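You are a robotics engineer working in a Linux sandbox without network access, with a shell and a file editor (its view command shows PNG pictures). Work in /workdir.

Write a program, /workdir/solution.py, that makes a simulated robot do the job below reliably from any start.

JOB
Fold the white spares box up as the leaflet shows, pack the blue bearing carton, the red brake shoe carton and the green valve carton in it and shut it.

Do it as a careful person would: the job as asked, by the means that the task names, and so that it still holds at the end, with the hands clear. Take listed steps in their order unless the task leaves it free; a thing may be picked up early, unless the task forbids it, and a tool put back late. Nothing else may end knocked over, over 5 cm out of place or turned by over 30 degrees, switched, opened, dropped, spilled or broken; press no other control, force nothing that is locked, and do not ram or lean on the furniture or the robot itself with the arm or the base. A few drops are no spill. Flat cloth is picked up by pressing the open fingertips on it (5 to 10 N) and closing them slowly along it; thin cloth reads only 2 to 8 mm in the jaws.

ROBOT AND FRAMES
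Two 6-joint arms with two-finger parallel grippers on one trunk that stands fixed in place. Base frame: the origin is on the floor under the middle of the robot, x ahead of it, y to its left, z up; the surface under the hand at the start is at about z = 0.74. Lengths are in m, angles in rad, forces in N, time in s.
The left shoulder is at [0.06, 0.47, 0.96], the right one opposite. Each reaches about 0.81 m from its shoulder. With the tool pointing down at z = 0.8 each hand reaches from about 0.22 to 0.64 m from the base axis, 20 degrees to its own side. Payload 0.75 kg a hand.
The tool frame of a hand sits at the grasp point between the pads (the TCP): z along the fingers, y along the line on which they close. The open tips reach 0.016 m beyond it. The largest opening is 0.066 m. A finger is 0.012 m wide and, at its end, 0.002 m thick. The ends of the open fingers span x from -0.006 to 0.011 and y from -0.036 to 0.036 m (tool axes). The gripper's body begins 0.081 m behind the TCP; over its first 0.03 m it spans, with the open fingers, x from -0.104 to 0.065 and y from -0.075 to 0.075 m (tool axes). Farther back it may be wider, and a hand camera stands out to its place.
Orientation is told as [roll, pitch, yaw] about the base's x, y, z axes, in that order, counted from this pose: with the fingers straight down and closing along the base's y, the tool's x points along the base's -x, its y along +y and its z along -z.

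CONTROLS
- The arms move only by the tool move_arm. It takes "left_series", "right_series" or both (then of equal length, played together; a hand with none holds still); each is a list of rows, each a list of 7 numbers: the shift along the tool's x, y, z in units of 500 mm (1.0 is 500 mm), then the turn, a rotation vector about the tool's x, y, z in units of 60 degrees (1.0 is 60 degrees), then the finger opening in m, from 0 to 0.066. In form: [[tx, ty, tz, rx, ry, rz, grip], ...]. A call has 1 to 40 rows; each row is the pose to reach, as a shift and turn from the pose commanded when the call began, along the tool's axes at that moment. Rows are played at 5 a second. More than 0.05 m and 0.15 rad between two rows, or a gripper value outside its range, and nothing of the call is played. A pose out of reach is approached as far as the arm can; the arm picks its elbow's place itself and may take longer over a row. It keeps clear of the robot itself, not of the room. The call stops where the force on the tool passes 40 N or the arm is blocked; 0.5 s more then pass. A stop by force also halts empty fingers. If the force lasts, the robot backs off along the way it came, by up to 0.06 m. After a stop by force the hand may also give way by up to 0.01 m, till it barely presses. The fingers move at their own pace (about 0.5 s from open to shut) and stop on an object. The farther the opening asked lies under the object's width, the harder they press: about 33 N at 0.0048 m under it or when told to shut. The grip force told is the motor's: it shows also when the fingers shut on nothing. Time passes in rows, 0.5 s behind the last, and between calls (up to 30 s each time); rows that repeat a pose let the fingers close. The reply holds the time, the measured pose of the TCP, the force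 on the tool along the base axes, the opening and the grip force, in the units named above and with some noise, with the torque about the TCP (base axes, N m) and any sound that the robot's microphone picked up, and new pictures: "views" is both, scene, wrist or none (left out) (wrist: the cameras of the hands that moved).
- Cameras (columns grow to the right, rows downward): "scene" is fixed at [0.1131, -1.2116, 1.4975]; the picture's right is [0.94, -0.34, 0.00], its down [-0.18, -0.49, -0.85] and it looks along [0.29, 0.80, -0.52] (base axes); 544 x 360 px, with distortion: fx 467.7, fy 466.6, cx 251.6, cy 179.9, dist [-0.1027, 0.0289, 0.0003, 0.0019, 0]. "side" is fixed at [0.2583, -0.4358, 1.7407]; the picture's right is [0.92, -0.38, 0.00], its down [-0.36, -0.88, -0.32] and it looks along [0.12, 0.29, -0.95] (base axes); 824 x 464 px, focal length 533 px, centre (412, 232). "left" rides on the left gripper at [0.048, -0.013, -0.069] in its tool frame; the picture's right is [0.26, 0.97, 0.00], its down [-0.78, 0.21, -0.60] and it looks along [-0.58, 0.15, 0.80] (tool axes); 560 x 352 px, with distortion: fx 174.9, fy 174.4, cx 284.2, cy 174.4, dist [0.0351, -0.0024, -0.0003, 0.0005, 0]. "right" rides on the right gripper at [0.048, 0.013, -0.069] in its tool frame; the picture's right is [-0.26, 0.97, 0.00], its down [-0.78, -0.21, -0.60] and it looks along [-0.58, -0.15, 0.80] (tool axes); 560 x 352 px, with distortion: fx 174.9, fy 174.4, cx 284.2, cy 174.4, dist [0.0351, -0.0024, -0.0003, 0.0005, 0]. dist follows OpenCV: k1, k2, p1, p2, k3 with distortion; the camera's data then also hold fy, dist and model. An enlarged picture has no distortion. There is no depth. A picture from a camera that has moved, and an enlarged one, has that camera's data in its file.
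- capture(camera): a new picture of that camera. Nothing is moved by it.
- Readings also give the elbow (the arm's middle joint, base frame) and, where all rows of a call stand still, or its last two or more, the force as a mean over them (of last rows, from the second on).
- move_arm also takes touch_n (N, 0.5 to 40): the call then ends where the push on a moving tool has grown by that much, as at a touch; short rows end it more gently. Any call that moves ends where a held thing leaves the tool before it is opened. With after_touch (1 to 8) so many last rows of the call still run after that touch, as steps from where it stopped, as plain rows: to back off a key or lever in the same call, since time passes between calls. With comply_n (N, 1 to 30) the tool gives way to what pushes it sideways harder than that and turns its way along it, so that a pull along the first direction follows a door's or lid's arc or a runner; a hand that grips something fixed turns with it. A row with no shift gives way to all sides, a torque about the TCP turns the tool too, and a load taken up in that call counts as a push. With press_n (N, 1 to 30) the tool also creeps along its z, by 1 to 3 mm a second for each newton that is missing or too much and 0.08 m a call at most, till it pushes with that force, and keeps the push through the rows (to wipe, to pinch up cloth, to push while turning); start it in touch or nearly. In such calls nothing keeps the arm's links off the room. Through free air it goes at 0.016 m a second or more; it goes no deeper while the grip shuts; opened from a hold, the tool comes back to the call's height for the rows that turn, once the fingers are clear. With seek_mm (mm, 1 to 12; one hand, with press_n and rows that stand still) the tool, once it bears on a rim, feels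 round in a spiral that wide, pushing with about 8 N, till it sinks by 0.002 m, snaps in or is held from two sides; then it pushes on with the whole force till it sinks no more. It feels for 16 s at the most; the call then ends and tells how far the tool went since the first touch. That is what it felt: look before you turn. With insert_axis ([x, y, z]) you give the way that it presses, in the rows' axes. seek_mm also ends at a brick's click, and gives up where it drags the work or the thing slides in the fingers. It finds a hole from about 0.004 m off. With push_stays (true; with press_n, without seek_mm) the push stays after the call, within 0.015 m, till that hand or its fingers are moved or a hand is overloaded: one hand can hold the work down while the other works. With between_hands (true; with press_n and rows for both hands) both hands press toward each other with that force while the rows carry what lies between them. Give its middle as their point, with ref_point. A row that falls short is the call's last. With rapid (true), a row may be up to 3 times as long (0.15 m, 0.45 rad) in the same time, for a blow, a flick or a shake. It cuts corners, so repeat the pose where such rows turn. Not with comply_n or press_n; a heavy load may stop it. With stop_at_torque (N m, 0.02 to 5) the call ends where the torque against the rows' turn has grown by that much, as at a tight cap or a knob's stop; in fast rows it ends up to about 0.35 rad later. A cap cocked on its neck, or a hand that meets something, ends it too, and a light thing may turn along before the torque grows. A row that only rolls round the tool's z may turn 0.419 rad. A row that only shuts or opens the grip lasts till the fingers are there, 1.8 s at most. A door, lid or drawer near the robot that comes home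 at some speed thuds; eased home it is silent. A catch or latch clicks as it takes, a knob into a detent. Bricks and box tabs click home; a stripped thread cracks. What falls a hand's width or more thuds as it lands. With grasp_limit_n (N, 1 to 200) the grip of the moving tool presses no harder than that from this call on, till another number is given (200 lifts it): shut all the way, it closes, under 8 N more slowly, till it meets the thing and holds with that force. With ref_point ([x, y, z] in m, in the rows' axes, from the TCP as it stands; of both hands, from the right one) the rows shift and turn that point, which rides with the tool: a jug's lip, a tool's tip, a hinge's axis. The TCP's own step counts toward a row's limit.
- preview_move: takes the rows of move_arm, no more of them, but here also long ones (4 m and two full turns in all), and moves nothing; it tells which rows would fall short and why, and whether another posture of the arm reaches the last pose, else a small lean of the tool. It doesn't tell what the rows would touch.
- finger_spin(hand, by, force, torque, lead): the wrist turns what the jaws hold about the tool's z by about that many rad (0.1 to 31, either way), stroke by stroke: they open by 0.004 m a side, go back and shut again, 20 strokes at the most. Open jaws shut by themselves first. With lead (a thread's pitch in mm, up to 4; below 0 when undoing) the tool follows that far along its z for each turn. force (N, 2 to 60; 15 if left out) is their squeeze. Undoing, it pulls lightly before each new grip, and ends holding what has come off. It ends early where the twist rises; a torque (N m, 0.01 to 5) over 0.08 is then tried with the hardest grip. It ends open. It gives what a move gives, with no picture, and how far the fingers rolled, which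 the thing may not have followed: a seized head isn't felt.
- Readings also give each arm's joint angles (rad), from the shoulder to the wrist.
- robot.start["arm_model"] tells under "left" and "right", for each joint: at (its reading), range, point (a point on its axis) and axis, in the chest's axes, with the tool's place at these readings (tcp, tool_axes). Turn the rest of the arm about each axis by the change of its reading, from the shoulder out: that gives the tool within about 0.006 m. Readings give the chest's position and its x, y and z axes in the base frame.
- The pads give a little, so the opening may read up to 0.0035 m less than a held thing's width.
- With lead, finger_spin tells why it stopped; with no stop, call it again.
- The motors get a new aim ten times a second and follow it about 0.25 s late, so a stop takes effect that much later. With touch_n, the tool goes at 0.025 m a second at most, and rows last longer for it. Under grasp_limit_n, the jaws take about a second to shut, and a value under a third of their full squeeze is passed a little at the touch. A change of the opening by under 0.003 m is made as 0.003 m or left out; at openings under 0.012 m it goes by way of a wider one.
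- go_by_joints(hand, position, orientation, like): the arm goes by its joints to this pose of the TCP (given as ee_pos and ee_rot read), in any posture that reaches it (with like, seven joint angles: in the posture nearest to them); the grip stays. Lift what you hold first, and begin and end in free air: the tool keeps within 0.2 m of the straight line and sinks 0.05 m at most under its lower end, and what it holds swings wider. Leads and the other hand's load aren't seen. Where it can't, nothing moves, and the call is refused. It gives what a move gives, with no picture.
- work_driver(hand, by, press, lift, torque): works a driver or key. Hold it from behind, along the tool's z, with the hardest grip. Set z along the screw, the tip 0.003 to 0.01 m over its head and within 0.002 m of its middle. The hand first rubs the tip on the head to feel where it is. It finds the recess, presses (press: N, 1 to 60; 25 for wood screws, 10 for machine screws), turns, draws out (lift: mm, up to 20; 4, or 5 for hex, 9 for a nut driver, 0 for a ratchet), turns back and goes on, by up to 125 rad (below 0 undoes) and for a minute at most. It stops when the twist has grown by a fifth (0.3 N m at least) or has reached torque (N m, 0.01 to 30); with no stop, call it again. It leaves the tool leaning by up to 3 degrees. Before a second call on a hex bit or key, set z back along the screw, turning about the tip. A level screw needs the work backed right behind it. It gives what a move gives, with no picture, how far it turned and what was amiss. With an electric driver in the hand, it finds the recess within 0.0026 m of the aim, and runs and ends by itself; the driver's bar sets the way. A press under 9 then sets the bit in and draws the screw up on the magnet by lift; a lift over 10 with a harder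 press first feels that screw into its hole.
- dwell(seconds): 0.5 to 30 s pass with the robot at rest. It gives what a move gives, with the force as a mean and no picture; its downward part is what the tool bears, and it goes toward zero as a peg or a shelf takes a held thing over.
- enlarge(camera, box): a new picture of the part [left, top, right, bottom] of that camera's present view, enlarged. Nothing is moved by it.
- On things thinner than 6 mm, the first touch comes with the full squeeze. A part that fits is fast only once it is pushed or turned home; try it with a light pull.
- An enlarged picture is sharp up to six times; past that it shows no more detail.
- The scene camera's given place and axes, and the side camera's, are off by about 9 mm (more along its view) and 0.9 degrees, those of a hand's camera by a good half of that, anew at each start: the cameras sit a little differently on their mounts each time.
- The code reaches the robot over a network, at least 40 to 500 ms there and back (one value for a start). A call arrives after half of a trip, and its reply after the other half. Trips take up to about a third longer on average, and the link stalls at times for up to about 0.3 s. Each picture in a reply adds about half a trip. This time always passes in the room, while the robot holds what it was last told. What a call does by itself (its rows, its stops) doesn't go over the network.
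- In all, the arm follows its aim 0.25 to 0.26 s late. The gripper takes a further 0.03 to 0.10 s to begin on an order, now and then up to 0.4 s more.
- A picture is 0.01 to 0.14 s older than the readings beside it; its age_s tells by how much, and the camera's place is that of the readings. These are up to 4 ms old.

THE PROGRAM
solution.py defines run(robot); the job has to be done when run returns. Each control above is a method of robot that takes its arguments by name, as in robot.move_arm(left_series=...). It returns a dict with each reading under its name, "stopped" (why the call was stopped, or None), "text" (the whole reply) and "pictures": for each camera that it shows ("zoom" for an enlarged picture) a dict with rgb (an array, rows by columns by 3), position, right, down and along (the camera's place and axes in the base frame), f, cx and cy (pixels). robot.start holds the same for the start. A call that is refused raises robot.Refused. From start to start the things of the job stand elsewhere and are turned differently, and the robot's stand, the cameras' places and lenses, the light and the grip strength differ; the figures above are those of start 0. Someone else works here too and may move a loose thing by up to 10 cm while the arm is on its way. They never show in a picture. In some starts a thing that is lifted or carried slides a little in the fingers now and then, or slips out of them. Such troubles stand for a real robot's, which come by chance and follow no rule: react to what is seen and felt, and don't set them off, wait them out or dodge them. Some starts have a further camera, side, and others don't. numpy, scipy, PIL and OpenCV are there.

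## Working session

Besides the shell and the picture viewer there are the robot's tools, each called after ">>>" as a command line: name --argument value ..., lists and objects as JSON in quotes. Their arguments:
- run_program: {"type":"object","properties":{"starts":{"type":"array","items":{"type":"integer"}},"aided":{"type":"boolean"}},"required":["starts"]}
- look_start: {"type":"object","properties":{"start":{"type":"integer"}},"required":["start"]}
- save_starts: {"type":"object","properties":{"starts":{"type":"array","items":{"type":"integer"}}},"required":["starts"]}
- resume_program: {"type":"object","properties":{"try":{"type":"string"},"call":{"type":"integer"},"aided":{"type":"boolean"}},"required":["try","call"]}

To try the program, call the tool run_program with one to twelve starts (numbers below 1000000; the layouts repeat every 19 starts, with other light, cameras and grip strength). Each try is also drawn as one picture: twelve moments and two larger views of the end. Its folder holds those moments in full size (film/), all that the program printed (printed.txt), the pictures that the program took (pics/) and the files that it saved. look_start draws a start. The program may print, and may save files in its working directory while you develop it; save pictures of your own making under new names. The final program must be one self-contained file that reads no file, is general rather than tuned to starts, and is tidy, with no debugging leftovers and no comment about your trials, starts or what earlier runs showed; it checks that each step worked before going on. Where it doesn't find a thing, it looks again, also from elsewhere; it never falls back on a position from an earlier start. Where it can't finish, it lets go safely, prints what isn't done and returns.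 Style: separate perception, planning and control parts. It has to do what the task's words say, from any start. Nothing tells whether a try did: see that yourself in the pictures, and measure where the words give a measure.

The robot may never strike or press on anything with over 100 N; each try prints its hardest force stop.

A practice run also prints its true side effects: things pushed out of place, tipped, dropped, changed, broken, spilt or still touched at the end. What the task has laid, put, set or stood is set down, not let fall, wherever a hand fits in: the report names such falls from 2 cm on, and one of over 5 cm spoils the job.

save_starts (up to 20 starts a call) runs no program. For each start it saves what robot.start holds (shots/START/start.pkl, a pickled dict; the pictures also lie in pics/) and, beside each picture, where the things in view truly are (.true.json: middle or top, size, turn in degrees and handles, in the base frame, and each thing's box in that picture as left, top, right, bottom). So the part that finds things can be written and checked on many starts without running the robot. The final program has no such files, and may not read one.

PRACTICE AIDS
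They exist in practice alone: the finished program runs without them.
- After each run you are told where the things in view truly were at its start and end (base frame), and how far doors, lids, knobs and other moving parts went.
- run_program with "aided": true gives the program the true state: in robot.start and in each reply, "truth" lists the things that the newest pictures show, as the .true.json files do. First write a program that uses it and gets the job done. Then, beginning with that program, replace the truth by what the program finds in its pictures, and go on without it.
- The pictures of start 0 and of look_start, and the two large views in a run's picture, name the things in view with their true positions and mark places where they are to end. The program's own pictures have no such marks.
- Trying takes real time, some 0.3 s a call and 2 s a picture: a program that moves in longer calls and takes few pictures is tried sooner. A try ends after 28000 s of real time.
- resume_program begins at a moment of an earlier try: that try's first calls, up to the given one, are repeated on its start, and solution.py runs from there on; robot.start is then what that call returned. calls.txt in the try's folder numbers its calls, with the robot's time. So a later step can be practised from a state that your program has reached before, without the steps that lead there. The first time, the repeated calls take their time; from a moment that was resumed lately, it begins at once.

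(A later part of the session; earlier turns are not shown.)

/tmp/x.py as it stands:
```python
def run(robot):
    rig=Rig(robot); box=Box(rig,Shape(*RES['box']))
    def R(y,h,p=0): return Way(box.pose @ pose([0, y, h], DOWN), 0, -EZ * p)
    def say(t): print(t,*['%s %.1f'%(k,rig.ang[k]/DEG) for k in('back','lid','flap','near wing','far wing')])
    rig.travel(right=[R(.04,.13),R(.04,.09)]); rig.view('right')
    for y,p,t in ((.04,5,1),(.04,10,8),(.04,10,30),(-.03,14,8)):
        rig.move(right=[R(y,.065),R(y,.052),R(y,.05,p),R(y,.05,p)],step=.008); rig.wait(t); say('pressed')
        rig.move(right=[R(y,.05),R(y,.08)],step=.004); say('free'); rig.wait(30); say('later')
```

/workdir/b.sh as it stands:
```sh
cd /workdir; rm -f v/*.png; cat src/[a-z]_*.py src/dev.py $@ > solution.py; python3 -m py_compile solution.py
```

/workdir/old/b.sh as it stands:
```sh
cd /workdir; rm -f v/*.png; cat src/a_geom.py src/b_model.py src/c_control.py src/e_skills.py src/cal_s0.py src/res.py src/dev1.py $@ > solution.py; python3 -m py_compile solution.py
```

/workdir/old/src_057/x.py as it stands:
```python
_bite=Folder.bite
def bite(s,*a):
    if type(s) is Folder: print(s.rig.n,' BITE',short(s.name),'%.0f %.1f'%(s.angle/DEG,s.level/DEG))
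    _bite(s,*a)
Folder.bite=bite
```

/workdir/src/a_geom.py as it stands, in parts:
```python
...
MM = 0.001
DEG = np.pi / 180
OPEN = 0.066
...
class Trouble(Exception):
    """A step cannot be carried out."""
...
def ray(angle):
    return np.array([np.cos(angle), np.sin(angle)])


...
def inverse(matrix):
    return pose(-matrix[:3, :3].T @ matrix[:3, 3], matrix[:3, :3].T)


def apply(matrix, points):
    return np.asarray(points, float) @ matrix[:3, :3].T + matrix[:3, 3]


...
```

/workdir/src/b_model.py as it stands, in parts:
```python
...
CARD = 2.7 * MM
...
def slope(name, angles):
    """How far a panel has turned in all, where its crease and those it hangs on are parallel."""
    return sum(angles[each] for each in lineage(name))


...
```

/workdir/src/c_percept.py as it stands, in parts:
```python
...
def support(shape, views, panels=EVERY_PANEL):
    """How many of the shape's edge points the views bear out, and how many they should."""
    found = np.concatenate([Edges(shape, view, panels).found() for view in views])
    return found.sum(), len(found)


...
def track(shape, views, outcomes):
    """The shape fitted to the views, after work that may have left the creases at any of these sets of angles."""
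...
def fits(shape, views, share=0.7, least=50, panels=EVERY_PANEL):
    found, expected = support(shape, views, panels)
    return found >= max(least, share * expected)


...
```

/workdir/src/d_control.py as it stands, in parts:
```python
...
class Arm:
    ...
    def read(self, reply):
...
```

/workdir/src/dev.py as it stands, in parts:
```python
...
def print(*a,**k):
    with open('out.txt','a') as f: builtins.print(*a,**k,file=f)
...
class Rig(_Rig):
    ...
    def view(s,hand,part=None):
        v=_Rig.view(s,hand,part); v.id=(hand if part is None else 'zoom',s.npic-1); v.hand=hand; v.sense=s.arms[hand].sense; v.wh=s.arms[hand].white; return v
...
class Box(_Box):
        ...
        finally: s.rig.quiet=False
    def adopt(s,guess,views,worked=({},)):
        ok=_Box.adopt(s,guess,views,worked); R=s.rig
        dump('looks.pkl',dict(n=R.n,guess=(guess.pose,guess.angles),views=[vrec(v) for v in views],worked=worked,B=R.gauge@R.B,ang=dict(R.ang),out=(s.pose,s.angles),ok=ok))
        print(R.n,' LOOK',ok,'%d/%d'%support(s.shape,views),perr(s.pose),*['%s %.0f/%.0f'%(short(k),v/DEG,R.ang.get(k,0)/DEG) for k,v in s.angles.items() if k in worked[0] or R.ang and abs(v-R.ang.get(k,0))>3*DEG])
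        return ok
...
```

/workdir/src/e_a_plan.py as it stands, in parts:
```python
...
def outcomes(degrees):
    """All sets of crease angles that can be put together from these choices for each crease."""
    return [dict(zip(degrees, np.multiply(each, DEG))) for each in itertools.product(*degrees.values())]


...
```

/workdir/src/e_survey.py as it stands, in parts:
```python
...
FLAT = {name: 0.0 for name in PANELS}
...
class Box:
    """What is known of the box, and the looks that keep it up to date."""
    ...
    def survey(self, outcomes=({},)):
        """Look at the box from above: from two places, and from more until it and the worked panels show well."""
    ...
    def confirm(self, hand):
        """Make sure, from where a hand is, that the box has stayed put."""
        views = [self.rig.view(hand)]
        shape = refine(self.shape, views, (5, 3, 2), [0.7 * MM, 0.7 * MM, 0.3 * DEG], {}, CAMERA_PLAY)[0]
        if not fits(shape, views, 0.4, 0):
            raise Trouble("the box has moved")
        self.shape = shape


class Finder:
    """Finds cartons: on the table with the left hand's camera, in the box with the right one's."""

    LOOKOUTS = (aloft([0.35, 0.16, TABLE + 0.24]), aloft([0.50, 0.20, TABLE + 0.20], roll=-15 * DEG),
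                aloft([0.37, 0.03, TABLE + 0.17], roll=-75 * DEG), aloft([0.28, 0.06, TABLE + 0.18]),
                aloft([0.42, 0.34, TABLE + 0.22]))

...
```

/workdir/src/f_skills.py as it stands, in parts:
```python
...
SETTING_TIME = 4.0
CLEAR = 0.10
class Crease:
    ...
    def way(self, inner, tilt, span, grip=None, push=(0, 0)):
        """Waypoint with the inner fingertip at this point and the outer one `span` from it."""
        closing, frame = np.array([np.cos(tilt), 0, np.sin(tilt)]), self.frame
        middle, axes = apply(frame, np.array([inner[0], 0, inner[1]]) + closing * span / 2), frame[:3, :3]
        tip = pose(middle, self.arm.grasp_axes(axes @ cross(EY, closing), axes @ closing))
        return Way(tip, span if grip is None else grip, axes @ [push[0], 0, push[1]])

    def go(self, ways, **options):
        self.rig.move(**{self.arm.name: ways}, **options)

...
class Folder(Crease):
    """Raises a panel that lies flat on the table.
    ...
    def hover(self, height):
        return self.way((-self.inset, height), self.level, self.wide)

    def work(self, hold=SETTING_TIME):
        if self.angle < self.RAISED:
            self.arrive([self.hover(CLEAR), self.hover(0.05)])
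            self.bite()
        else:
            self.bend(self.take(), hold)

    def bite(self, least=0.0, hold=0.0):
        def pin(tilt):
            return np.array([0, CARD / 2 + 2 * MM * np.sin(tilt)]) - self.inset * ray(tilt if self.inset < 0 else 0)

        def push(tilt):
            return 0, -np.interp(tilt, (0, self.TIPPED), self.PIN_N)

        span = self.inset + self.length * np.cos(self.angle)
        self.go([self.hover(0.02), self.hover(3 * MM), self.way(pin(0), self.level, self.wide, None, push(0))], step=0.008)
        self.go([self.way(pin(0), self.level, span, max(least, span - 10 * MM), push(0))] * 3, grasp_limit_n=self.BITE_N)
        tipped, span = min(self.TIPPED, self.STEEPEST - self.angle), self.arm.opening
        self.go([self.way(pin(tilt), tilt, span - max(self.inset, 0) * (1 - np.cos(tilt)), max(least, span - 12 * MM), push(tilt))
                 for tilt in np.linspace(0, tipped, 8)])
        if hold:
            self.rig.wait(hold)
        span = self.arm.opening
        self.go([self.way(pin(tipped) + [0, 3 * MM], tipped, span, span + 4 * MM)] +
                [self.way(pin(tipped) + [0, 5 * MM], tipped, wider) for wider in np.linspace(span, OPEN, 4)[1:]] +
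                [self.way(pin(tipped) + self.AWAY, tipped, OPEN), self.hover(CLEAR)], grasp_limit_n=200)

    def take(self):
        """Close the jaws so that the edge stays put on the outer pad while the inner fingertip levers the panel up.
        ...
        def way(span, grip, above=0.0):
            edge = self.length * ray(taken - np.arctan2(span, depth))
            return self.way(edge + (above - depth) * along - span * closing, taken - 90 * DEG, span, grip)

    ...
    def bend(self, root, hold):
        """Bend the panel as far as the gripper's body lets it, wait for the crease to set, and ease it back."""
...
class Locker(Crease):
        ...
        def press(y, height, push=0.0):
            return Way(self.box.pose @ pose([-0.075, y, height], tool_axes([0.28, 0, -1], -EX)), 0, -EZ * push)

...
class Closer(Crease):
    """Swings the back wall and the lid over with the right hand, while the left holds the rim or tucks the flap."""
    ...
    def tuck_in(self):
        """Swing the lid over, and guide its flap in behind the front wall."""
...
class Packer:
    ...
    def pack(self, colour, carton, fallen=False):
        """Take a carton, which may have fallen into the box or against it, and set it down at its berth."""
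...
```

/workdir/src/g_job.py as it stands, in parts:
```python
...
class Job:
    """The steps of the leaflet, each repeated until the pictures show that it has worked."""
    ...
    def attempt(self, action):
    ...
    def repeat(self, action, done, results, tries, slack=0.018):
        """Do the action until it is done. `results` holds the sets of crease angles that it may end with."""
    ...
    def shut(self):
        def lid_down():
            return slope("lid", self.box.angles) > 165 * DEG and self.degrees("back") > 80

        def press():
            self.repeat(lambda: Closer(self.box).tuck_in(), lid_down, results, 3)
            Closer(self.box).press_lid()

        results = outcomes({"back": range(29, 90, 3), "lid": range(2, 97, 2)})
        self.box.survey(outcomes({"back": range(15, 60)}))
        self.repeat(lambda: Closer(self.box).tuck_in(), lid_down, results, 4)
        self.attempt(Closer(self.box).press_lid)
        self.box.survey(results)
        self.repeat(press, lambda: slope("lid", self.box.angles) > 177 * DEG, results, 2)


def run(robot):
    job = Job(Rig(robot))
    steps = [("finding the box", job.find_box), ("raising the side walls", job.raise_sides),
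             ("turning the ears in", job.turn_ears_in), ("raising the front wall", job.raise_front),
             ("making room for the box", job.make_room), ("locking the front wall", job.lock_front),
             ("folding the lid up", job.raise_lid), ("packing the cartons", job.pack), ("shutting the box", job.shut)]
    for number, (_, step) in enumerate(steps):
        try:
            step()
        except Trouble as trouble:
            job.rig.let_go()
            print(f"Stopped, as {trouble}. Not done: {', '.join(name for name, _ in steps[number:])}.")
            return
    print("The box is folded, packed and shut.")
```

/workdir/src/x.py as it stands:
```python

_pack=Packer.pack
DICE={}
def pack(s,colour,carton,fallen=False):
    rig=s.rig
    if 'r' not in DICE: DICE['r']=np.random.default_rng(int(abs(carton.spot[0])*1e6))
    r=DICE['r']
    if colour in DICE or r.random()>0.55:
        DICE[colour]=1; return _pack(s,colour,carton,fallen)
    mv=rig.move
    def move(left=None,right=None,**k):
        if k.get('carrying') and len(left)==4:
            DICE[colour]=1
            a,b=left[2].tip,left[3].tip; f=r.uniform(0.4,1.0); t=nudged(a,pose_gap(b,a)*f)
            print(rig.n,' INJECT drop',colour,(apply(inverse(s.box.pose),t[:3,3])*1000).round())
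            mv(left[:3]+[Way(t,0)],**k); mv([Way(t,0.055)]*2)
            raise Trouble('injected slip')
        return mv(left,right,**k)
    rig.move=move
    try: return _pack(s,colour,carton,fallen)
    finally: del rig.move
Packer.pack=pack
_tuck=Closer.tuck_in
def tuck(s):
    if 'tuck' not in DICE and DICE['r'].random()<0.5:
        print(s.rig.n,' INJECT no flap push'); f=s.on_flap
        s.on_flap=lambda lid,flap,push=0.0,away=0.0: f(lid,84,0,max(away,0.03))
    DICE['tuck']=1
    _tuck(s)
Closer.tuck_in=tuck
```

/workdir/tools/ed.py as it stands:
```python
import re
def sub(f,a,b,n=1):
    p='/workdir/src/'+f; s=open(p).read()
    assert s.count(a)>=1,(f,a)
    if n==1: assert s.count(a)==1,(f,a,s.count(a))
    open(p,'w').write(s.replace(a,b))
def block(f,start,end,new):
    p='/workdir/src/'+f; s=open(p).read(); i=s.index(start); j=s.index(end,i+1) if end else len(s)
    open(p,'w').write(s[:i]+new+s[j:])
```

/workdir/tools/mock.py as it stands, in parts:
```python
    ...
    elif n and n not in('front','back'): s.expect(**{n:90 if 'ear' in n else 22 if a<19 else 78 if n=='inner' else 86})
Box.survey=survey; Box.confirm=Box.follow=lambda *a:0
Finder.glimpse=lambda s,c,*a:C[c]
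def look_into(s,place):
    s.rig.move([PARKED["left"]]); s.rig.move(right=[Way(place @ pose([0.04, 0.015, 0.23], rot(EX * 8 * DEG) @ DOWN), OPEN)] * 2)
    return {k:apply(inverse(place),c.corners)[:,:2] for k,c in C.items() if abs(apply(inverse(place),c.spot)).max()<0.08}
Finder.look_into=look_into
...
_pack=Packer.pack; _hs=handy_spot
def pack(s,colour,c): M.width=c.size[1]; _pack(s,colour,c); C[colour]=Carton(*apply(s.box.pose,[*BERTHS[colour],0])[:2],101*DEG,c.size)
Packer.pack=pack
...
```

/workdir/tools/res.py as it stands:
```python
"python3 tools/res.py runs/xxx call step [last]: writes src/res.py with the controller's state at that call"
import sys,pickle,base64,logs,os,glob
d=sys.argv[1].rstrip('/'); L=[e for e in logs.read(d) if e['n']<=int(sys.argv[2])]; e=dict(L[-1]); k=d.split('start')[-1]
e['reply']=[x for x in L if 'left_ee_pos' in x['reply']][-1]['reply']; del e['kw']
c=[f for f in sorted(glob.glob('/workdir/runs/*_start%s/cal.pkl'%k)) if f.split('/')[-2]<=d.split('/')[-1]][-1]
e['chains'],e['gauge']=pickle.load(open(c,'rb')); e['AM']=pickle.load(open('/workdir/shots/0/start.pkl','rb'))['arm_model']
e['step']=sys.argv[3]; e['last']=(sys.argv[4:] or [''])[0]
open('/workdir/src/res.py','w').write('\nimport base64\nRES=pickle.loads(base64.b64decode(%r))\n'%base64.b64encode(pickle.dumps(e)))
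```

```bash
cd /workdir && python3 - <<'EOF'
exec(open('tools/ed.py').read())
sub('f_skills.py','''            self.bite()
        else:
            self.bend(self.take(), hold)

    def bite(self, least=0.0, hold=0.0):
        def pin(tilt):
            return np.array([0, CARD / 2 + 2 * MM * np.sin(tilt)]) - self.inset * ray(tilt if self.inset < 0 else 0)

        def push(tilt):
            return 0, -np.interp(tilt, (0, self.TIPPED), self.PIN_N)

        span = self.inset + self.length * np.cos(self.angle)
''','''            self.bite()
            if not self.box.lies_flat(self.arm.name, self.name):
                self.pry_off()
        else:
            self.bend(self.take(), hold)

    def bite(self, least=0.0, hold=0.0):
        def push(tilt):
            return 0, -np.interp(tilt, (0, self.TIPPED), self.PIN_N)

        pin, span = self.pin, self.inset + self.length * np.cos(self.angle)
''')
sub('f_skills.py','''    def work(self, hold=SETTING_TIME):
        if self.angle < self.RAISED:''','''    def pin(self, tilt):
        """Where the inner fingertip holds the card down at this tilt of the hand."""
        return np.array([0, CARD / 2 + 2 * MM * np.sin(tilt)]) - self.inset * ray(tilt if self.inset < 0 else 0)

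    def work(self, hold=SETTING_TIME):
        if self.angle < self.RAISED:''')
sub('f_skills.py','''np.linspace(span, OPEN, 4)[1:]] +
                [self.way(pin(tipped) + self.AWAY, tipped, OPEN), self.hover(CLEAR)], grasp_limit_n=200)
''','''np.linspace(span, OPEN, 4)[1:]], grasp_limit_n=200)
        self.go([self.way(pin(tipped) + self.AWAY, tipped, OPEN), self.hover(CLEAR)])

    def pry_off(self):
        """Lay down the box, which has caught on the inner fingertip, and lever it free."""
        pin, push = self.pin(self.TIPPED), (0, -8)
        self.go([self.way(pin + self.AWAY, self.TIPPED, OPEN)])
        self.go([self.way(pin, tilt, OPEN, push=push) for tilt in np.linspace(self.TIPPED, 0, 4)] +
                [self.way(pin, 0, 0.04, push=push)], step=0.008)
        self.go([self.way(pin + self.AWAY, 0, OPEN), self.hover(CLEAR)], step=0.008)
''')
sub('e_survey.py','''        self.shape = shape


class Finder:''','''        self.shape = shape

    def lies_flat(self, hand, worked):
        """Whether the box shows on the table, from where a hand is that has just worked at a panel."""
        views = [self.rig.view(hand)]
        return fits(track(self.shape, views, outcomes({worked: range(0, 60, 4)})), views, 0.4, 0)


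class Finder:''')
block('g_job.py','''        def press():''','''

def run(robot):''','''        results = outcomes({"back": range(29, 90, 3), "lid": range(2, 97, 2)})
        self.box.survey(outcomes({"back": range(15, 60)}))
        for _ in range(3):
            self.repeat(lambda: Closer(self.box).tuck_in(), lid_down, results, 4)
            self.attempt(Closer(self.box).press_lid)
            self.box.survey(results)
            if slope("lid", self.box.angles) > 177 * DEG:
                return
        raise Trouble("the lid does not stay shut")
''')
sub('dev.py','''    def adopt(s,guess,views,worked=({},)):''','''    def lies_flat(s,hand,worked):
        views=[s.rig.view(hand)]; sh=track(s.shape,views,outcomes({worked:range(0,60,4)})); ok=fits(sh,views,0.4,0)
        print(s.rig.n,' FLAT',ok,'%d/%d'%support(sh,views),worked); return ok
    def adopt(s,guess,views,worked=({},)):''')
EOF
sed -n 95,125p src/g_job.py
python3 - <<'EOF'
import re
s=open('/workdir/tools/mock.py').read()
s=s.replace("Box.confirm=Box.follow=lambda *a:0","Box.confirm=Box.follow=lambda *a:0; Box.lies_flat=lambda *a:False")
s=s.replace("return {k:apply(inverse(place),c.corners)[:,:2] for k,c in C.items() if abs(apply(inverse(place),c.spot)).max()<0.08}","return {k:c for k,c in C.items() if abs(apply(inverse(place),c.spot)).max()<0.08},{}")
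s=s.replace("def pack(s,colour,c): M.width=c.size[1]; _pack(s,colour,c);","def pack(s,colour,c,fallen=False): M.width=c.size[1]; _pack(s,colour,c,fallen);")
open('/workdir/tools/mock.py','w').write(s)
EOF
sh b.sh src/x.py && python3 tools/mock.py 1 2 3
```

```text
        for turn in range(24):
            self.keep_in_place(0.012)
            inside, beside = packer.finder.look_into(self.box.pose)
            stowed = (stowed | set(inside)) - set(beside)
            strays = [colour for colour in inside if not packer.berthed(colour, inside[colour]) and retaken.count(colour) < 3]
            missing = [colour for colour in CARTONS if colour not in stowed]
            if strays:
                retaken.append(strays[-1])
                stowed.remove(strays[-1])
                self.attempt(lambda: packer.pack(strays[-1], inside[strays[-1]], fallen=True))
            elif not missing:
                return
            elif self.attempt(lambda: packer.fetch(missing[turn // 4 % len(missing)], beside)) and not beside:
                continue
            self.box.survey()
        raise Trouble("a carton does not get into the box")

    def shut(self):
        def lid_down():
            return slope("lid", self.box.angles) > 165 * DEG and self.degrees("back") > 80

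        results = outcomes({"back": range(29, 90, 3), "lid": range(2, 97, 2)})
        self.box.survey(outcomes({"back": range(15, 60)}))
        for _ in range(3):
            self.repeat(lambda: Closer(self.box).tuck_in(), lid_down, results, 4)
            self.attempt(Closer(self.box).press_lid)
            self.box.survey(results)
            if slope("lid", self.box.angles) > 177 * DEG:
                return
        raise Trouble("the lid does not stay shut")

The box is folded, packed and shut.
1 mock ok 813 283
The box is folded, packed and shut.
2 mock ok 812 283
The box is folded, packed and shut.
3 mock ok 810 283
```

```bash
cd /workdir && cat > /tmp/e.py <<'EOF'

def rs(job):
    rig=job.rig; f=Folder(job.box,'near side',-0.03)
    def state(tag): print('##',tag,rig.bs,'ns %.0f'%(rig.ang['near side']/DEG),rig.things['white spares box']['centre'])
    state('hover')
    if not job.box.lies_flat('right','near side'):
        f.pry_off(); state('pried'); job.box.lies_flat('right','near side')
        f.pry_off(); state('pried again'); job.box.lies_flat('right','near side')
    raise Trouble('end')
Job.raise_sides=rs
EOF
sh b.sh src/res.py /tmp/e.py
```

```text
(no output)
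```

>>> resume_program --try "058_start201" --call 100 --aided true

```text
start 201: the program ran to its end; ended at 174 s after 11 calls; force stops 0; side effects: none; picture: runs/061_start201/film.png
truly, at the start (base frame, m): white spares box middle [0.388, -0.193, 0.741], turned -168.0 degrees; blue bearing carton middle [0.476, 0.068, 0.749], turned -160.0 degrees; white spares box inside top [0.389, -0.195, 0.743], turned -168.0 degrees; red brake shoe carton middle [0.321, 0.146, 0.749], turned -36.0 degrees; green valve carton middle [0.495, 0.155, 0.749], turned 14.0 degrees; grey hip guide middle [0.335, 0.272, 0.781], turned -90.0 degrees; white spares box front wall middle [0.365, -0.087, 0.741], turned to -0.0 degrees (shut 90.0, open 0.0); white spares box right side middle [0.263, -0.221, 0.741], turned to 0.0 degrees (shut 90.0, open 0.0); white spares box right front ear middle [0.24, -0.116, 0.741], turned to -0.0 degrees (shut 90.0, open 0.0); white spares box wall top middle [0.359, -0.058, 0.741], turned to -0.0 degrees (shut 90.0, open 0.0); white spares box inner wall middle [0.352, -0.03, 0.741], turned to -0.0 degrees (shut 90.0, open 0.0); grey hip guide middle [0.48, 0.272, 0.781], turned -90.0 degrees; white spares box back wall middle [0.411, -0.299, 0.741], turned to -0.0 degrees (shut 90.0, open 0.0); white spares box right back ear middle [0.286, -0.326, 0.741], turned to 0.0 degrees (shut 90.0, open 0.0); white spares box left side middle [0.513, -0.166, 0.741], turned to 0.0 degrees (shut 90.0, open 0.0); white spares box left front ear middle [0.49, -0.061, 0.741], turned to -0.0 degrees (shut 90.0, open 0.0)
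truly, at the end (base frame, m): white spares box middle [0.424, -0.232, 0.741], turned -177.0 degrees; blue bearing carton middle [0.476, 0.068, 0.749], turned -160.0 degrees; white spares box inside top [0.424, -0.234, 0.743], turned -177.0 degrees; red brake shoe carton middle [0.321, 0.146, 0.749], turned -36.0 degrees; green valve carton middle [0.495, 0.155, 0.749], turned 14.0 degrees; white spares box right side middle [0.3, -0.238, 0.756], turned to 33.3 degrees (shut 90.0, open 0.0); white spares box right back ear middle [0.305, -0.345, 0.756], turned to 0.2 degrees (shut 90.0, open 0.0); white spares box right front ear middle [0.295, -0.13, 0.756], turned to 0.1 degrees (shut 90.0, open 0.0); white spares box back wall middle [0.428, -0.34, 0.742], turned to 0.0 degrees (shut 90.0, open 0.0); grey hip guide middle [0.335, 0.272, 0.781], turned -90.0 degrees; white spares box right lid wing middle [0.316, -0.452, 0.742], turned to 1.0 degrees (shut 90.0, open 0.0); white spares box front wall middle [0.419, -0.124, 0.742], turned to 0.1 degrees (shut 90.0, open 0.0); green foam cell middle [0.31, 0.345, 0.768], turned -88.0 degrees; white spares box wall top middle [0.418, -0.094, 0.742], turned to -0.1 degrees (shut 90.0, open 0.0); white spares box lid middle [0.433, -0.443, 0.742], turned to -0.0 degrees (shut 90.0, open 0.0); yellow foam cell middle [0.393, 0.345, 0.762], turned -88.0 degrees
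truly, parts that move: white spares box front wall turns from 90 (shut) to 0 (open) degrees: -0 at the start, -0 to 0.4 on the way, 0.1 at the end; white spares box right side turns from 90 (shut) to 0 (open) degrees: 0 at the start, 0 to 70.1 on the way, 33.3 at the end; white spares box right front ear turns from 90 (shut) to 0 (open) degrees: -0 at the start, -0 to 0.2 on the way, 0.1 at the end; white spares box wall top turns from 90 (shut) to 0 (open) degrees: -0 at the start, -0.1 to -0 on the way, -0.1 at the end; white spares box inner wall turns from 90 (shut) to 0 (open) degrees: -0 at the start, -0 to 0.1 on the way, 0.1 at the end; white spares box back wall turns from 90 (shut) to 0 (open) degrees: -0 at the start, -2.6 to 0.2 on the way, 0 at the end; white spares box right back ear turns from 90 (shut) to 0 (open) degrees: 0 at the start, 0 to 0.2 on the way, 0.2 at the end; white spares box left side turns from 90 (shut) to 0 (open) degrees: 0 at the start, 0 to 0.3 on the way, 0.3 at the end
```

```bash
cd /workdir && cat runs/061_start201/out.txt | cut -c1-200; sh b.sh src/x.py
```

```text
## hover box 0.377 -0.235 2.5 tilt 56 ns 33 [0.377, -0.235, 0.921]
101 t0 box 0.376 -0.235 2.0 tilt 57 blue [0.476, 0.068, 0.749] -160.0 red [0.321, 0.146, 0.749] -36.0 green [0.495, 0.155, 0.749] 14.0
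101  FLAT False 31/107 near side
102 t155 r(-108 -29 66) e(1 1 -1) g66.1/0 box 0.430 -0.232 2.1 tilt 12
103 t159 r(-118 -28 2) e(-3 2 -2) g40.9/2 box 0.420 -0.232 3.0 ns 35 back 0 lid -0
104 t162 r(-128 -30 99) e(-0 0 -1) g65.8/0 ns 33
## pried box 0.420 -0.232 2.9 ns 33 [0.42, -0.232, 0.741]
105  FLAT True 110/110 near side
106 t165 r(-109 -28 67) e(-0 2 -0) g65.8/0
107 t168 r(-118 -29 2) e(-4 1 -2) g40.9/3
108 t171 r(-128 -31 98) e(-1 -1 -2) g65.8/0 box 0.424 -0.232 2.5
## pried again box 0.424 -0.232 2.5 ns 33 [0.424, -0.232, 0.741]
109  FLAT True 108/109 near side
110 t173 r(-128 -30 97) e(0 1 -1) g65.8/0
111 t174 r(-130 -29 166) e(-0 1 -1) g65.8/0
Stopped, as end. Not done: raising the side walls, turning the ears in, raising the front wall, making room for the box, locking the front wall, folding the lid up, packing the cartons, shutting the b
```

```bash
cd /workdir && python3 - <<'EOF'
exec(open('tools/ed.py').read())
sub('e_survey.py','range(0, 60, 4)})), views, 0.4, 0)','range(0, 60, 4)})), views, 0.6, 0)')
sub('dev.py','ok=fits(sh,views,0.4,0)','ok=fits(sh,views,0.6,0)')
EOF
sh b.sh src/x.py
```

```text
(no output)
```

>>> run_program --starts '[212,213,214,215,216,217,218,219,220,221]' --aided true

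```text
start 212: the program ran to its end; ended at 1731 s after 702 calls; force stops 1, the hardest at 44 N; side effects: none; picture: runs/062_start212/film.png
truly, at the start (base frame, m): white spares box middle [0.408, -0.093, 0.741], turned 161.0 degrees; blue bearing carton middle [0.329, 0.227, 0.749], turned 151.0 degrees; white spares box inside top [0.407, -0.095, 0.743], turned 161.0 degrees; red brake shoe carton middle [0.618, 0.261, 0.749], turned -11.0 degrees; green valve carton middle [0.424, 0.23, 0.749], turned 26.0 degrees; grey hip guide middle [0.335, 0.372, 0.781], turned -90.0 degrees; white spares box right side middle [0.286, -0.051, 0.741], turned to 0.0 degrees (shut 90.0, open 0.0); white spares box right back ear middle [0.251, -0.153, 0.741], turned to 0.0 degrees (shut 90.0, open 0.0); grey hip guide middle [0.48, 0.372, 0.781], turned -90.0 degrees; white spares box right front ear middle [0.322, 0.051, 0.741], turned to -0.0 degrees (shut 90.0, open 0.0); white spares box back wall middle [0.372, -0.195, 0.741], turned to -0.0 degrees (shut 90.0, open 0.0); white spares box right lid wing middle [0.226, -0.257, 0.741], turned to 0.0 degrees (shut 90.0, open 0.0); green foam cell middle [0.31, 0.445, 0.768], turned -88.0 degrees; yellow foam cell middle [0.393, 0.445, 0.762], turned -88.0 degrees; white spares box front wall middle [0.443, 0.009, 0.741], turned to -0.0 degrees (shut 90.0, open 0.0); white spares box inner wall middle [0.462, 0.065, 0.741], turned to -0.0 degrees (shut 90.0, open 0.0)
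truly, at the end (base frame, m): white spares box middle [0.389, -0.091, 0.741], turned -167.0 degrees; blue bearing carton middle [0.352, -0.069, 0.752], turned 103.0 degrees; white spares box inside top [0.389, -0.092, 0.743], turned -167.0 degrees; red brake shoe carton middle [0.417, -0.066, 0.752], turned -78.0 degrees; green valve carton middle [0.376, -0.135, 0.752], turned -77.0 degrees; white spares box lid flap middle [0.399, -0.138, 0.94], turned to 41.9 degrees (shut 90.0, open 0.0); white spares box lid middle [0.409, -0.179, 0.856], turned to 55.4 degrees (shut 90.0, open 0.0); white spares box right lid wing middle [0.308, -0.181, 0.853], turned to 86.3 degrees (shut 90.0, open 0.0); white spares box left lid wing middle [0.5, -0.138, 0.853], turned to 87.1 degrees (shut 90.0, open 0.0); white spares box right back ear middle [0.335, -0.184, 0.768], turned to 88.4 degrees (shut 90.0, open 0.0); grey hip guide middle [0.335, 0.372, 0.781], turned -90.0 degrees; white spares box back wall middle [0.41, -0.186, 0.763], turned to 52.2 degrees (shut 90.0, open 0.0); white spares box left back ear middle [0.477, -0.152, 0.768], turned to 88.5 degrees (shut 90.0, open 0.0); white spares box right side middle [0.289, -0.113, 0.768], turned to 89.1 degrees (shut 90.0, open 0.0); green foam cell middle [0.31, 0.445, 0.768], turned -88.0 degrees; white spares box wall top middle [0.372, -0.014, 0.795], turned to 81.4 degrees (shut 90.0, open 0.0)
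truly, parts that move: white spares box right side turns from 90 (shut) to 0 (open) degrees: 0 at the start, 0 to 145 on the way, 89.1 at the end; white spares box right back ear turns from 90 (shut) to 0 (open) degrees: 0 at the start, -20.3 to 153.8 on the way, 88.4 at the end; white spares box right front ear turns from 90 (shut) to 0 (open) degrees: -0 at the start, -20.1 to 154.1 on the way, 89.6 at the end; white spares box back wall turns from 90 (shut) to 0 (open) degrees: -0 at the start, -0.8 to 90.5 on the way, 52.2 at the end; white spares box right lid wing turns from 90 (shut) to 0 (open) degrees: 0 at the start, 0 to 145.4 on the way, 86.3 at the end; white spares box front wall turns from 90 (shut) to 0 (open) degrees: -0 at the start, -2.2 to 90.7 on the way, 89.5 at the end; white spares box inner wall turns from 90 (shut) to 0 (open) degrees: -0 at the start, -0 to 137.9 on the way, 97.8 at the end; white spares box lid turns from 90 (shut) to 0 (open) degrees: 0 at the start, -0.3 to 90 on the way, 55.4 at the end

start 213: the program ran to its end; ended at 1459 s after 708 calls; force stops 1, the hardest at 40 N; side effects: none; picture: runs/062_start213/film.png
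truly, at the start (base frame, m): white spares box middle [0.382, -0.072, 0.741], turned -168.0 degrees; blue bearing carton middle [0.297, 0.164, 0.749], turned 71.0 degrees; white spares box inside top [0.382, -0.073, 0.743], turned -168.0 degrees; red brake shoe carton middle [0.452, 0.236, 0.749], turned 125.0 degrees; green valve carton middle [0.654, 0.217, 0.749], turned 50.0 degrees; white spares box right side middle [0.257, -0.099, 0.741], turned to 0.0 degrees (shut 90.0, open 0.0); white spares box back wall middle [0.405, -0.178, 0.741], turned to -0.0 degrees (shut 90.0, open 0.0); white spares box right back ear middle [0.28, -0.204, 0.741], turned to 0.0 degrees (shut 90.0, open 0.0); white spares box front wall middle [0.359, 0.034, 0.741], turned to -0.0 degrees (shut 90.0, open 0.0); grey hip guide middle [0.335, 0.372, 0.781], turned -90.0 degrees; grey hip guide middle [0.48, 0.372, 0.781], turned -90.0 degrees; white spares box right front ear middle [0.234, 0.006, 0.741], turned to -0.0 degrees (shut 90.0, open 0.0); white spares box wall top middle [0.352, 0.063, 0.741], turned to -0.0 degrees (shut 90.0, open 0.0); white spares box left side middle [0.507, -0.044, 0.741], turned to 0.0 degrees (shut 90.0, open 0.0); white spares box inner wall middle [0.346, 0.092, 0.741], turned to -0.0 degrees (shut 90.0, open 0.0); white spares box left back ear middle [0.53, -0.149, 0.741], turned to 0.0 degrees (shut 90.0, open 0.0)
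truly, at the end (base frame, m): white spares box middle [0.391, -0.077, 0.741], turned -167.0 degrees; blue bearing carton middle [0.354, -0.055, 0.752], turned 103.0 degrees; white spares box inside top [0.392, -0.079, 0.743], turned -167.0 degrees; red brake shoe carton middle [0.42, -0.056, 0.752], turned 102.0 degrees; green valve carton middle [0.379, -0.125, 0.752], turned 102.0 degrees; white spares box lid flap middle [0.402, -0.127, 0.943], turned to 35.3 degrees (shut 90.0, open 0.0); white spares box lid middle [0.411, -0.166, 0.857], turned to 55.1 degrees (shut 90.0, open 0.0); white spares box right lid wing middle [0.311, -0.168, 0.854], turned to 87.0 degrees (shut 90.0, open 0.0); white spares box left lid wing middle [0.502, -0.125, 0.854], turned to 86.9 degrees (shut 90.0, open 0.0); grey hip guide middle [0.335, 0.372, 0.781], turned -90.0 degrees; white spares box right back ear middle [0.338, -0.17, 0.768], turned to 88.4 degrees (shut 90.0, open 0.0); white spares box back wall middle [0.413, -0.173, 0.763], turned to 52.1 degrees (shut 90.0, open 0.0); white spares box left back ear middle [0.479, -0.138, 0.768], turned to 88.4 degrees (shut 90.0, open 0.0); white spares box right side middle [0.292, -0.099, 0.768], turned to 89.1 degrees (shut 90.0, open 0.0); green foam cell middle [0.31, 0.445, 0.768], turned -88.0 degrees; white spares box wall top middle [0.374, 0.0, 0.795], turned to 80.5 degrees (shut 90.0, open 0.0)
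truly, parts that move: white spares box right side turns from 90 (shut) to 0 (open) degrees: 0 at the start, 0 to 140 on the way, 89.1 at the end; white spares box back wall turns from 90 (shut) to 0 (open) degrees: -0 at the start, -1 to 90.5 on the way, 52.1 at the end; white spares box right back ear turns from 90 (shut) to 0 (open) degrees: 0 at the start, -8.3 to 154.3 on the way, 88.4 at the end; white spares box front wall turns from 90 (shut) to 0 (open) degrees: -0 at the start, -1.6 to 91 on the way, 89.5 at the end; white spares box right front ear turns from 90 (shut) to 0 (open) degrees: -0 at the start, -8.1 to 152.7 on the way, 89.6 at the end; white spares box wall top turns from 90 (shut) to 0 (open) degrees: -0 at the start, -0.2 to 84.6 on the way, 80.5 at the end; white spares box left side turns from 90 (shut) to 0 (open) degrees: 0 at the start, 0 to 145.4 on the way, 89.1 at the end; white spares box inner wall turns from 90 (shut) to 0 (open) degrees: -0 at the start, -0 to 137 on the way, 98.6 at the end

start 214: the program ran to its end; ended at 1539 s after 808 calls; force stops 1, the hardest at 40 N; side effects: none; picture: runs/062_start214/film.png
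truly, at the start (base frame, m): white spares box middle [0.43, -0.124, 0.741], turned -169.0 degrees; blue bearing carton middle [0.436, 0.123, 0.749], turned 57.0 degrees; white spares box inside top [0.431, -0.126, 0.743], turned -169.0 degrees; red brake shoe carton middle [0.467, 0.232, 0.749], turned -118.0 degrees; green valve carton middle [0.554, 0.141, 0.749], turned 77.0 degrees; grey hip guide middle [0.335, 0.322, 0.781], turned -90.0 degrees; white spares box inner wall middle [0.399, 0.04, 0.741], turned to -0.0 degrees (shut 90.0, open 0.0); grey hip guide middle [0.48, 0.322, 0.781], turned -90.0 degrees; white spares box wall top middle [0.404, 0.012, 0.741], turned to -0.0 degrees (shut 90.0, open 0.0); white spares box front wall middle [0.41, -0.018, 0.741], turned to -0.0 degrees (shut 90.0, open 0.0); white spares box right front ear middle [0.284, -0.043, 0.741], turned to -0.0 degrees (shut 90.0, open 0.0); white spares box right side middle [0.305, -0.148, 0.741], turned to 0.0 degrees (shut 90.0, open 0.0); orange knee pommel middle [0.587, 0.305, 0.782], turned -90.0 degrees; white spares box left front ear middle [0.536, 0.006, 0.741], turned to -0.0 degrees (shut 90.0, open 0.0); yellow foam cell middle [0.393, 0.395, 0.762], turned -88.0 degrees; green foam cell middle [0.31, 0.395, 0.768], turned -88.0 degrees
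truly, at the end (base frame, m): white spares box middle [0.398, -0.085, 0.741], turned -170.0 degrees; blue bearing carton middle [0.361, -0.061, 0.752], turned -80.0 degrees; white spares box inside top [0.399, -0.086, 0.743], turned -170.0 degrees; red brake shoe carton middle [0.427, -0.061, 0.752], turned -80.0 degrees; green valve carton middle [0.384, -0.13, 0.752], turned 99.0 degrees; white spares box lid flap middle [0.408, -0.141, 0.931], turned to 78.9 degrees (shut 90.0, open 0.0); white spares box lid middle [0.415, -0.18, 0.858], turned to 51.9 degrees (shut 90.0, open 0.0); white spares box right lid wing middle [0.315, -0.177, 0.856], turned to 86.9 degrees (shut 90.0, open 0.0); white spares box left lid wing middle [0.508, -0.143, 0.856], turned to 86.3 degrees (shut 90.0, open 0.0); grey hip guide middle [0.335, 0.322, 0.781], turned -90.0 degrees; white spares box right back ear middle [0.341, -0.175, 0.769], turned to 88.5 degrees (shut 90.0, open 0.0); white spares box back wall middle [0.415, -0.181, 0.762], turned to 51.6 degrees (shut 90.0, open 0.0); green foam cell middle [0.31, 0.395, 0.768], turned -88.0 degrees; white spares box left back ear middle [0.484, -0.15, 0.769], turned to 88.4 degrees (shut 90.0, open 0.0); white spares box right side middle [0.298, -0.102, 0.768], turned to 88.9 degrees (shut 90.0, open 0.0); yellow foam cell middle [0.393, 0.395, 0.762], turned -88.0 degrees
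truly, parts that move: white spares box inner wall turns from 90 (shut) to 0 (open) degrees: -0 at the start, -0 to 138.5 on the way, 97.5 at the end; white spares box wall top turns from 90 (shut) to 0 (open) degrees: -0 at the start, -0.6 to 84.5 on the way, 81.6 at the end; white spares box front wall turns from 90 (shut) to 0 (open) degrees: -0 at the start, -1.6 to 90.9 on the way, 89.5 at the end; white spares box right front ear turns from 90 (shut) to 0 (open) degrees: -0 at the start, -14.6 to 153.5 on the way, 89.6 at the end; white spares box right side turns from 90 (shut) to 0 (open) degrees: 0 at the start, 0 to 143.1 on the way, 88.9 at the end; white spares box left front ear turns from 90 (shut) to 0 (open) degrees: -0 at the start, -16.3 to 154.5 on the way, 89.6 at the end; white spares box right back ear turns from 90 (shut) to 0 (open) degrees: 0 at the start, -14.8 to 153.8 on the way, 88.5 at the end; white spares box back wall turns from 90 (shut) to 0 (open) degrees: -0 at the start, -0.6 to 90.5 on the way, 51.6 at the end

start 215: the program ran to its end; ended at 1545 s after 733 calls; force stops 0; side effects: spares valves was dropped, not set down; green valve carton was let fall 6 cm into its place; picture: runs/062_start215/film.png
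truly, at the start (base frame, m): white spares box middle [0.465, -0.078, 0.741], turned -167.0 degrees; blue bearing carton middle [0.474, 0.309, 0.749], turned 86.0 degrees; white spares box inside top [0.466, -0.08, 0.743], turned -167.0 degrees; red brake shoe carton middle [0.422, 0.231, 0.749], turned -10.0 degrees; green valve carton middle [0.639, 0.15, 0.749], turned 103.0 degrees; white spares box right front ear middle [0.316, -0.002, 0.741], turned to -0.0 degrees (shut 90.0, open 0.0); white spares box right side middle [0.341, -0.107, 0.741], turned to 0.0 degrees (shut 90.0, open 0.0); white spares box right back ear middle [0.365, -0.212, 0.741], turned to 0.0 degrees (shut 90.0, open 0.0); white spares box front wall middle [0.441, 0.027, 0.741], turned to -0.0 degrees (shut 90.0, open 0.0); white spares box wall top middle [0.434, 0.057, 0.741], turned to -0.0 degrees (shut 90.0, open 0.0); white spares box inner wall middle [0.427, 0.085, 0.741], turned to -0.0 degrees (shut 90.0, open 0.0); grey hip guide middle [0.385, 0.422, 0.781], turned -90.0 degrees; white spares box back wall middle [0.49, -0.183, 0.741], turned to -0.0 degrees (shut 90.0, open 0.0); white spares box right lid wing middle [0.4, -0.314, 0.741], turned to 0.0 degrees (shut 90.0, open 0.0); grey hip guide middle [0.53, 0.422, 0.781], turned -90.0 degrees; white spares box left front ear middle [0.566, 0.056, 0.741], turned to -0.0 degrees (shut 90.0, open 0.0)
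truly, at the end (base frame, m): white spares box middle [0.384, -0.087, 0.741], turned -168.0 degrees; blue bearing carton middle [0.345, -0.061, 0.752], turned 102.0 degrees; white spares box inside top [0.385, -0.089, 0.743], turned -168.0 degrees; red brake shoe carton middle [0.413, -0.066, 0.77], turned -78.0 degrees; green valve carton middle [0.401, -0.062, 0.752], turned 98.0 degrees; white spares box lid flap middle [0.395, -0.139, 0.945], turned to 29.1 degrees (shut 90.0, open 0.0); white spares box lid middle [0.403, -0.177, 0.856], turned to 55.4 degrees (shut 90.0, open 0.0); white spares box right lid wing middle [0.303, -0.177, 0.854], turned to 86.9 degrees (shut 90.0, open 0.0); white spares box left lid wing middle [0.495, -0.137, 0.854], turned to 87.2 degrees (shut 90.0, open 0.0); white spares box right back ear middle [0.33, -0.18, 0.768], turned to 88.4 degrees (shut 90.0, open 0.0); white spares box back wall middle [0.405, -0.183, 0.762], turned to 51.9 degrees (shut 90.0, open 0.0); white spares box left back ear middle [0.472, -0.15, 0.768], turned to 88.4 degrees (shut 90.0, open 0.0); grey hip guide middle [0.385, 0.422, 0.781], turned -90.0 degrees; white spares box right side middle [0.285, -0.109, 0.768], turned to 89.1 degrees (shut 90.0, open 0.0); white spares box wall top middle [0.368, -0.011, 0.795], turned to 84.7 degrees (shut 90.0, open 0.0); white spares box left side middle [0.484, -0.066, 0.768], turned to 89.1 degrees (shut 90.0, open 0.0)
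truly, parts that move: white spares box right front ear turns from 90 (shut) to 0 (open) degrees: -0 at the start, -21.8 to 153.6 on the way, 89.6 at the end; white spares box right side turns from 90 (shut) to 0 (open) degrees: 0 at the start, 0 to 145.6 on the way, 89.1 at the end; white spares box right back ear turns from 90 (shut) to 0 (open) degrees: 0 at the start, -22.1 to 153.5 on the way, 88.4 at the end; white spares box front wall turns from 90 (shut) to 0 (open) degrees: -0 at the start, -2.9 to 90.6 on the way, 89.5 at the end; white spares box wall top turns from 90 (shut) to 0 (open) degrees: -0 at the start, -0.3 to 88.1 on the way, 84.7 at the end; white spares box inner wall turns from 90 (shut) to 0 (open) degrees: -0 at the start, -0 to 139.4 on the way, 94.5 at the end; white spares box back wall turns from 90 (shut) to 0 (open) degrees: -0 at the start, -0.7 to 90.5 on the way, 51.9 at the end; white spares box right lid wing turns from 90 (shut) to 0 (open) degrees: 0 at the start, 0 to 146.5 on the way, 86.9 at the end

start 216: the program ran to its end; ended at 1595 s after 867 calls; force stops 1, the hardest at 40 N; side effects: none; picture: runs/062_start216/film.png
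truly, at the start (base frame, m): white spares box middle [0.401, -0.135, 0.741], turned -159.0 degrees; blue bearing carton middle [0.592, 0.085, 0.749], turned -136.0 degrees; white spares box inside top [0.402, -0.137, 0.743], turned -159.0 degrees; red brake shoe carton middle [0.37, 0.16, 0.749], turned 50.0 degrees; green valve carton middle [0.483, 0.133, 0.749], turned 67.0 degrees; grey hip guide middle [0.335, 0.272, 0.781], turned -90.0 degrees; white spares box front wall middle [0.363, -0.034, 0.741], turned to -0.0 degrees (shut 90.0, open 0.0); white spares box right side middle [0.281, -0.18, 0.741], turned to 0.0 degrees (shut 90.0, open 0.0); white spares box back wall middle [0.44, -0.236, 0.741], turned to -0.0 degrees (shut 90.0, open 0.0); white spares box wall top middle [0.353, -0.006, 0.741], turned to -0.0 degrees (shut 90.0, open 0.0); grey hip guide middle [0.48, 0.272, 0.781], turned -90.0 degrees; white spares box left side middle [0.521, -0.09, 0.741], turned to 0.0 degrees (shut 90.0, open 0.0); white spares box right front ear middle [0.244, -0.079, 0.741], turned to -0.0 degrees (shut 90.0, open 0.0); white spares box inner wall middle [0.342, 0.022, 0.741], turned to -0.0 degrees (shut 90.0, open 0.0); white spares box right back ear middle [0.32, -0.281, 0.741], turned to 0.0 degrees (shut 90.0, open 0.0); white spares box left front ear middle [0.483, 0.011, 0.741], turned to -0.0 degrees (shut 90.0, open 0.0)
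truly, at the end (base frame, m): white spares box middle [0.38, -0.087, 0.741], turned -171.0 degrees; blue bearing carton middle [0.343, -0.06, 0.752], turned 99.0 degrees; white spares box inside top [0.38, -0.089, 0.743], turned -171.0 degrees; red brake shoe carton middle [0.412, -0.062, 0.752], turned -81.0 degrees; green valve carton middle [0.362, -0.131, 0.752], turned 99.0 degrees; grey hip guide middle [0.335, 0.272, 0.781], turned -90.0 degrees; white spares box back wall middle [0.393, -0.169, 0.768], turned to 87.7 degrees (shut 90.0, open 0.0); white spares box lid middle [0.381, -0.094, 0.792], turned to 94.4 degrees (shut 90.0, open 0.0); white spares box right back ear middle [0.321, -0.176, 0.768], turned to 89.5 degrees (shut 90.0, open 0.0); green foam cell middle [0.31, 0.345, 0.768], turned -88.0 degrees; white spares box left back ear middle [0.464, -0.153, 0.768], turned to 89.5 degrees (shut 90.0, open 0.0); yellow foam cell middle [0.393, 0.345, 0.762], turned -88.0 degrees; white spares box right lid wing middle [0.284, -0.107, 0.771], turned to 88.1 degrees (shut 90.0, open 0.0); white spares box right side middle [0.28, -0.103, 0.768], turned to 89.7 degrees (shut 90.0, open 0.0); white spares box left lid wing middle [0.477, -0.076, 0.771], turned to 88.1 degrees (shut 90.0, open 0.0); grey hip guide middle [0.48, 0.272, 0.781], turned -90.0 degrees
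truly, parts that move: white spares box front wall turns from 90 (shut) to 0 (open) degrees: -0 at the start, -0.9 to 90.6 on the way, 89.5 at the end; white spares box right side turns from 90 (shut) to 0 (open) degrees: 0 at the start, 0 to 143.5 on the way, 89.7 at the end; white spares box back wall turns from 90 (shut) to 0 (open) degrees: -0 at the start, -0.6 to 90.5 on the way, 87.7 at the end; white spares box wall top turns from 90 (shut) to 0 (open) degrees: -0 at the start, -0.2 to 86.7 on the way, 84.5 at the end; white spares box left side turns from 90 (shut) to 0 (open) degrees: 0 at the start, 0 to 143.6 on the way, 89.7 at the end; white spares box right front ear turns from 90 (shut) to 0 (open) degrees: -0 at the start, -16.1 to 153.2 on the way, 89.6 at the end; white spares box inner wall turns from 90 (shut) to 0 (open) degrees: -0 at the start, -0 to 136.9 on the way, 94.7 at the end; white spares box right back ear turns from 90 (shut) to 0 (open) degrees: 0 at the start, -16.4 to 153.4 on the way, 89.5 at the end

start 217: the program ran to its end; ended at 1356 s after 702 calls; force stops 0; side effects: none; picture: runs/062_start217/film.png
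truly, at the start (base frame, m): white spares box middle [0.379, -0.065, 0.741], turned 176.0 degrees; blue bearing carton middle [0.342, 0.287, 0.749], turned -153.0 degrees; white spares box inside top [0.378, -0.066, 0.743], turned 176.0 degrees; red brake shoe carton middle [0.615, 0.103, 0.749], turned 151.0 degrees; green valve carton middle [0.647, 0.198, 0.749], turned -63.0 degrees; white spares box right side middle [0.251, -0.056, 0.741], turned to 0.0 degrees (shut 90.0, open 0.0); white spares box right front ear middle [0.258, 0.052, 0.741], turned to -0.0 degrees (shut 90.0, open 0.0); white spares box right back ear middle [0.243, -0.163, 0.741], turned to 0.0 degrees (shut 90.0, open 0.0); white spares box front wall middle [0.386, 0.043, 0.741], turned to -0.0 degrees (shut 90.0, open 0.0); white spares box back wall middle [0.371, -0.173, 0.741], turned to -0.0 degrees (shut 90.0, open 0.0); white spares box wall top middle [0.388, 0.073, 0.741], turned to -0.0 degrees (shut 90.0, open 0.0); white spares box inner wall middle [0.39, 0.103, 0.741], turned to -0.0 degrees (shut 90.0, open 0.0); grey hip guide middle [0.335, 0.372, 0.781], turned -90.0 degrees; white spares box right lid wing middle [0.247, -0.271, 0.741], turned to 0.0 degrees (shut 90.0, open 0.0); white spares box left side middle [0.506, -0.073, 0.741], turned to 0.0 degrees (shut 90.0, open 0.0); grey hip guide middle [0.48, 0.372, 0.781], turned -90.0 degrees
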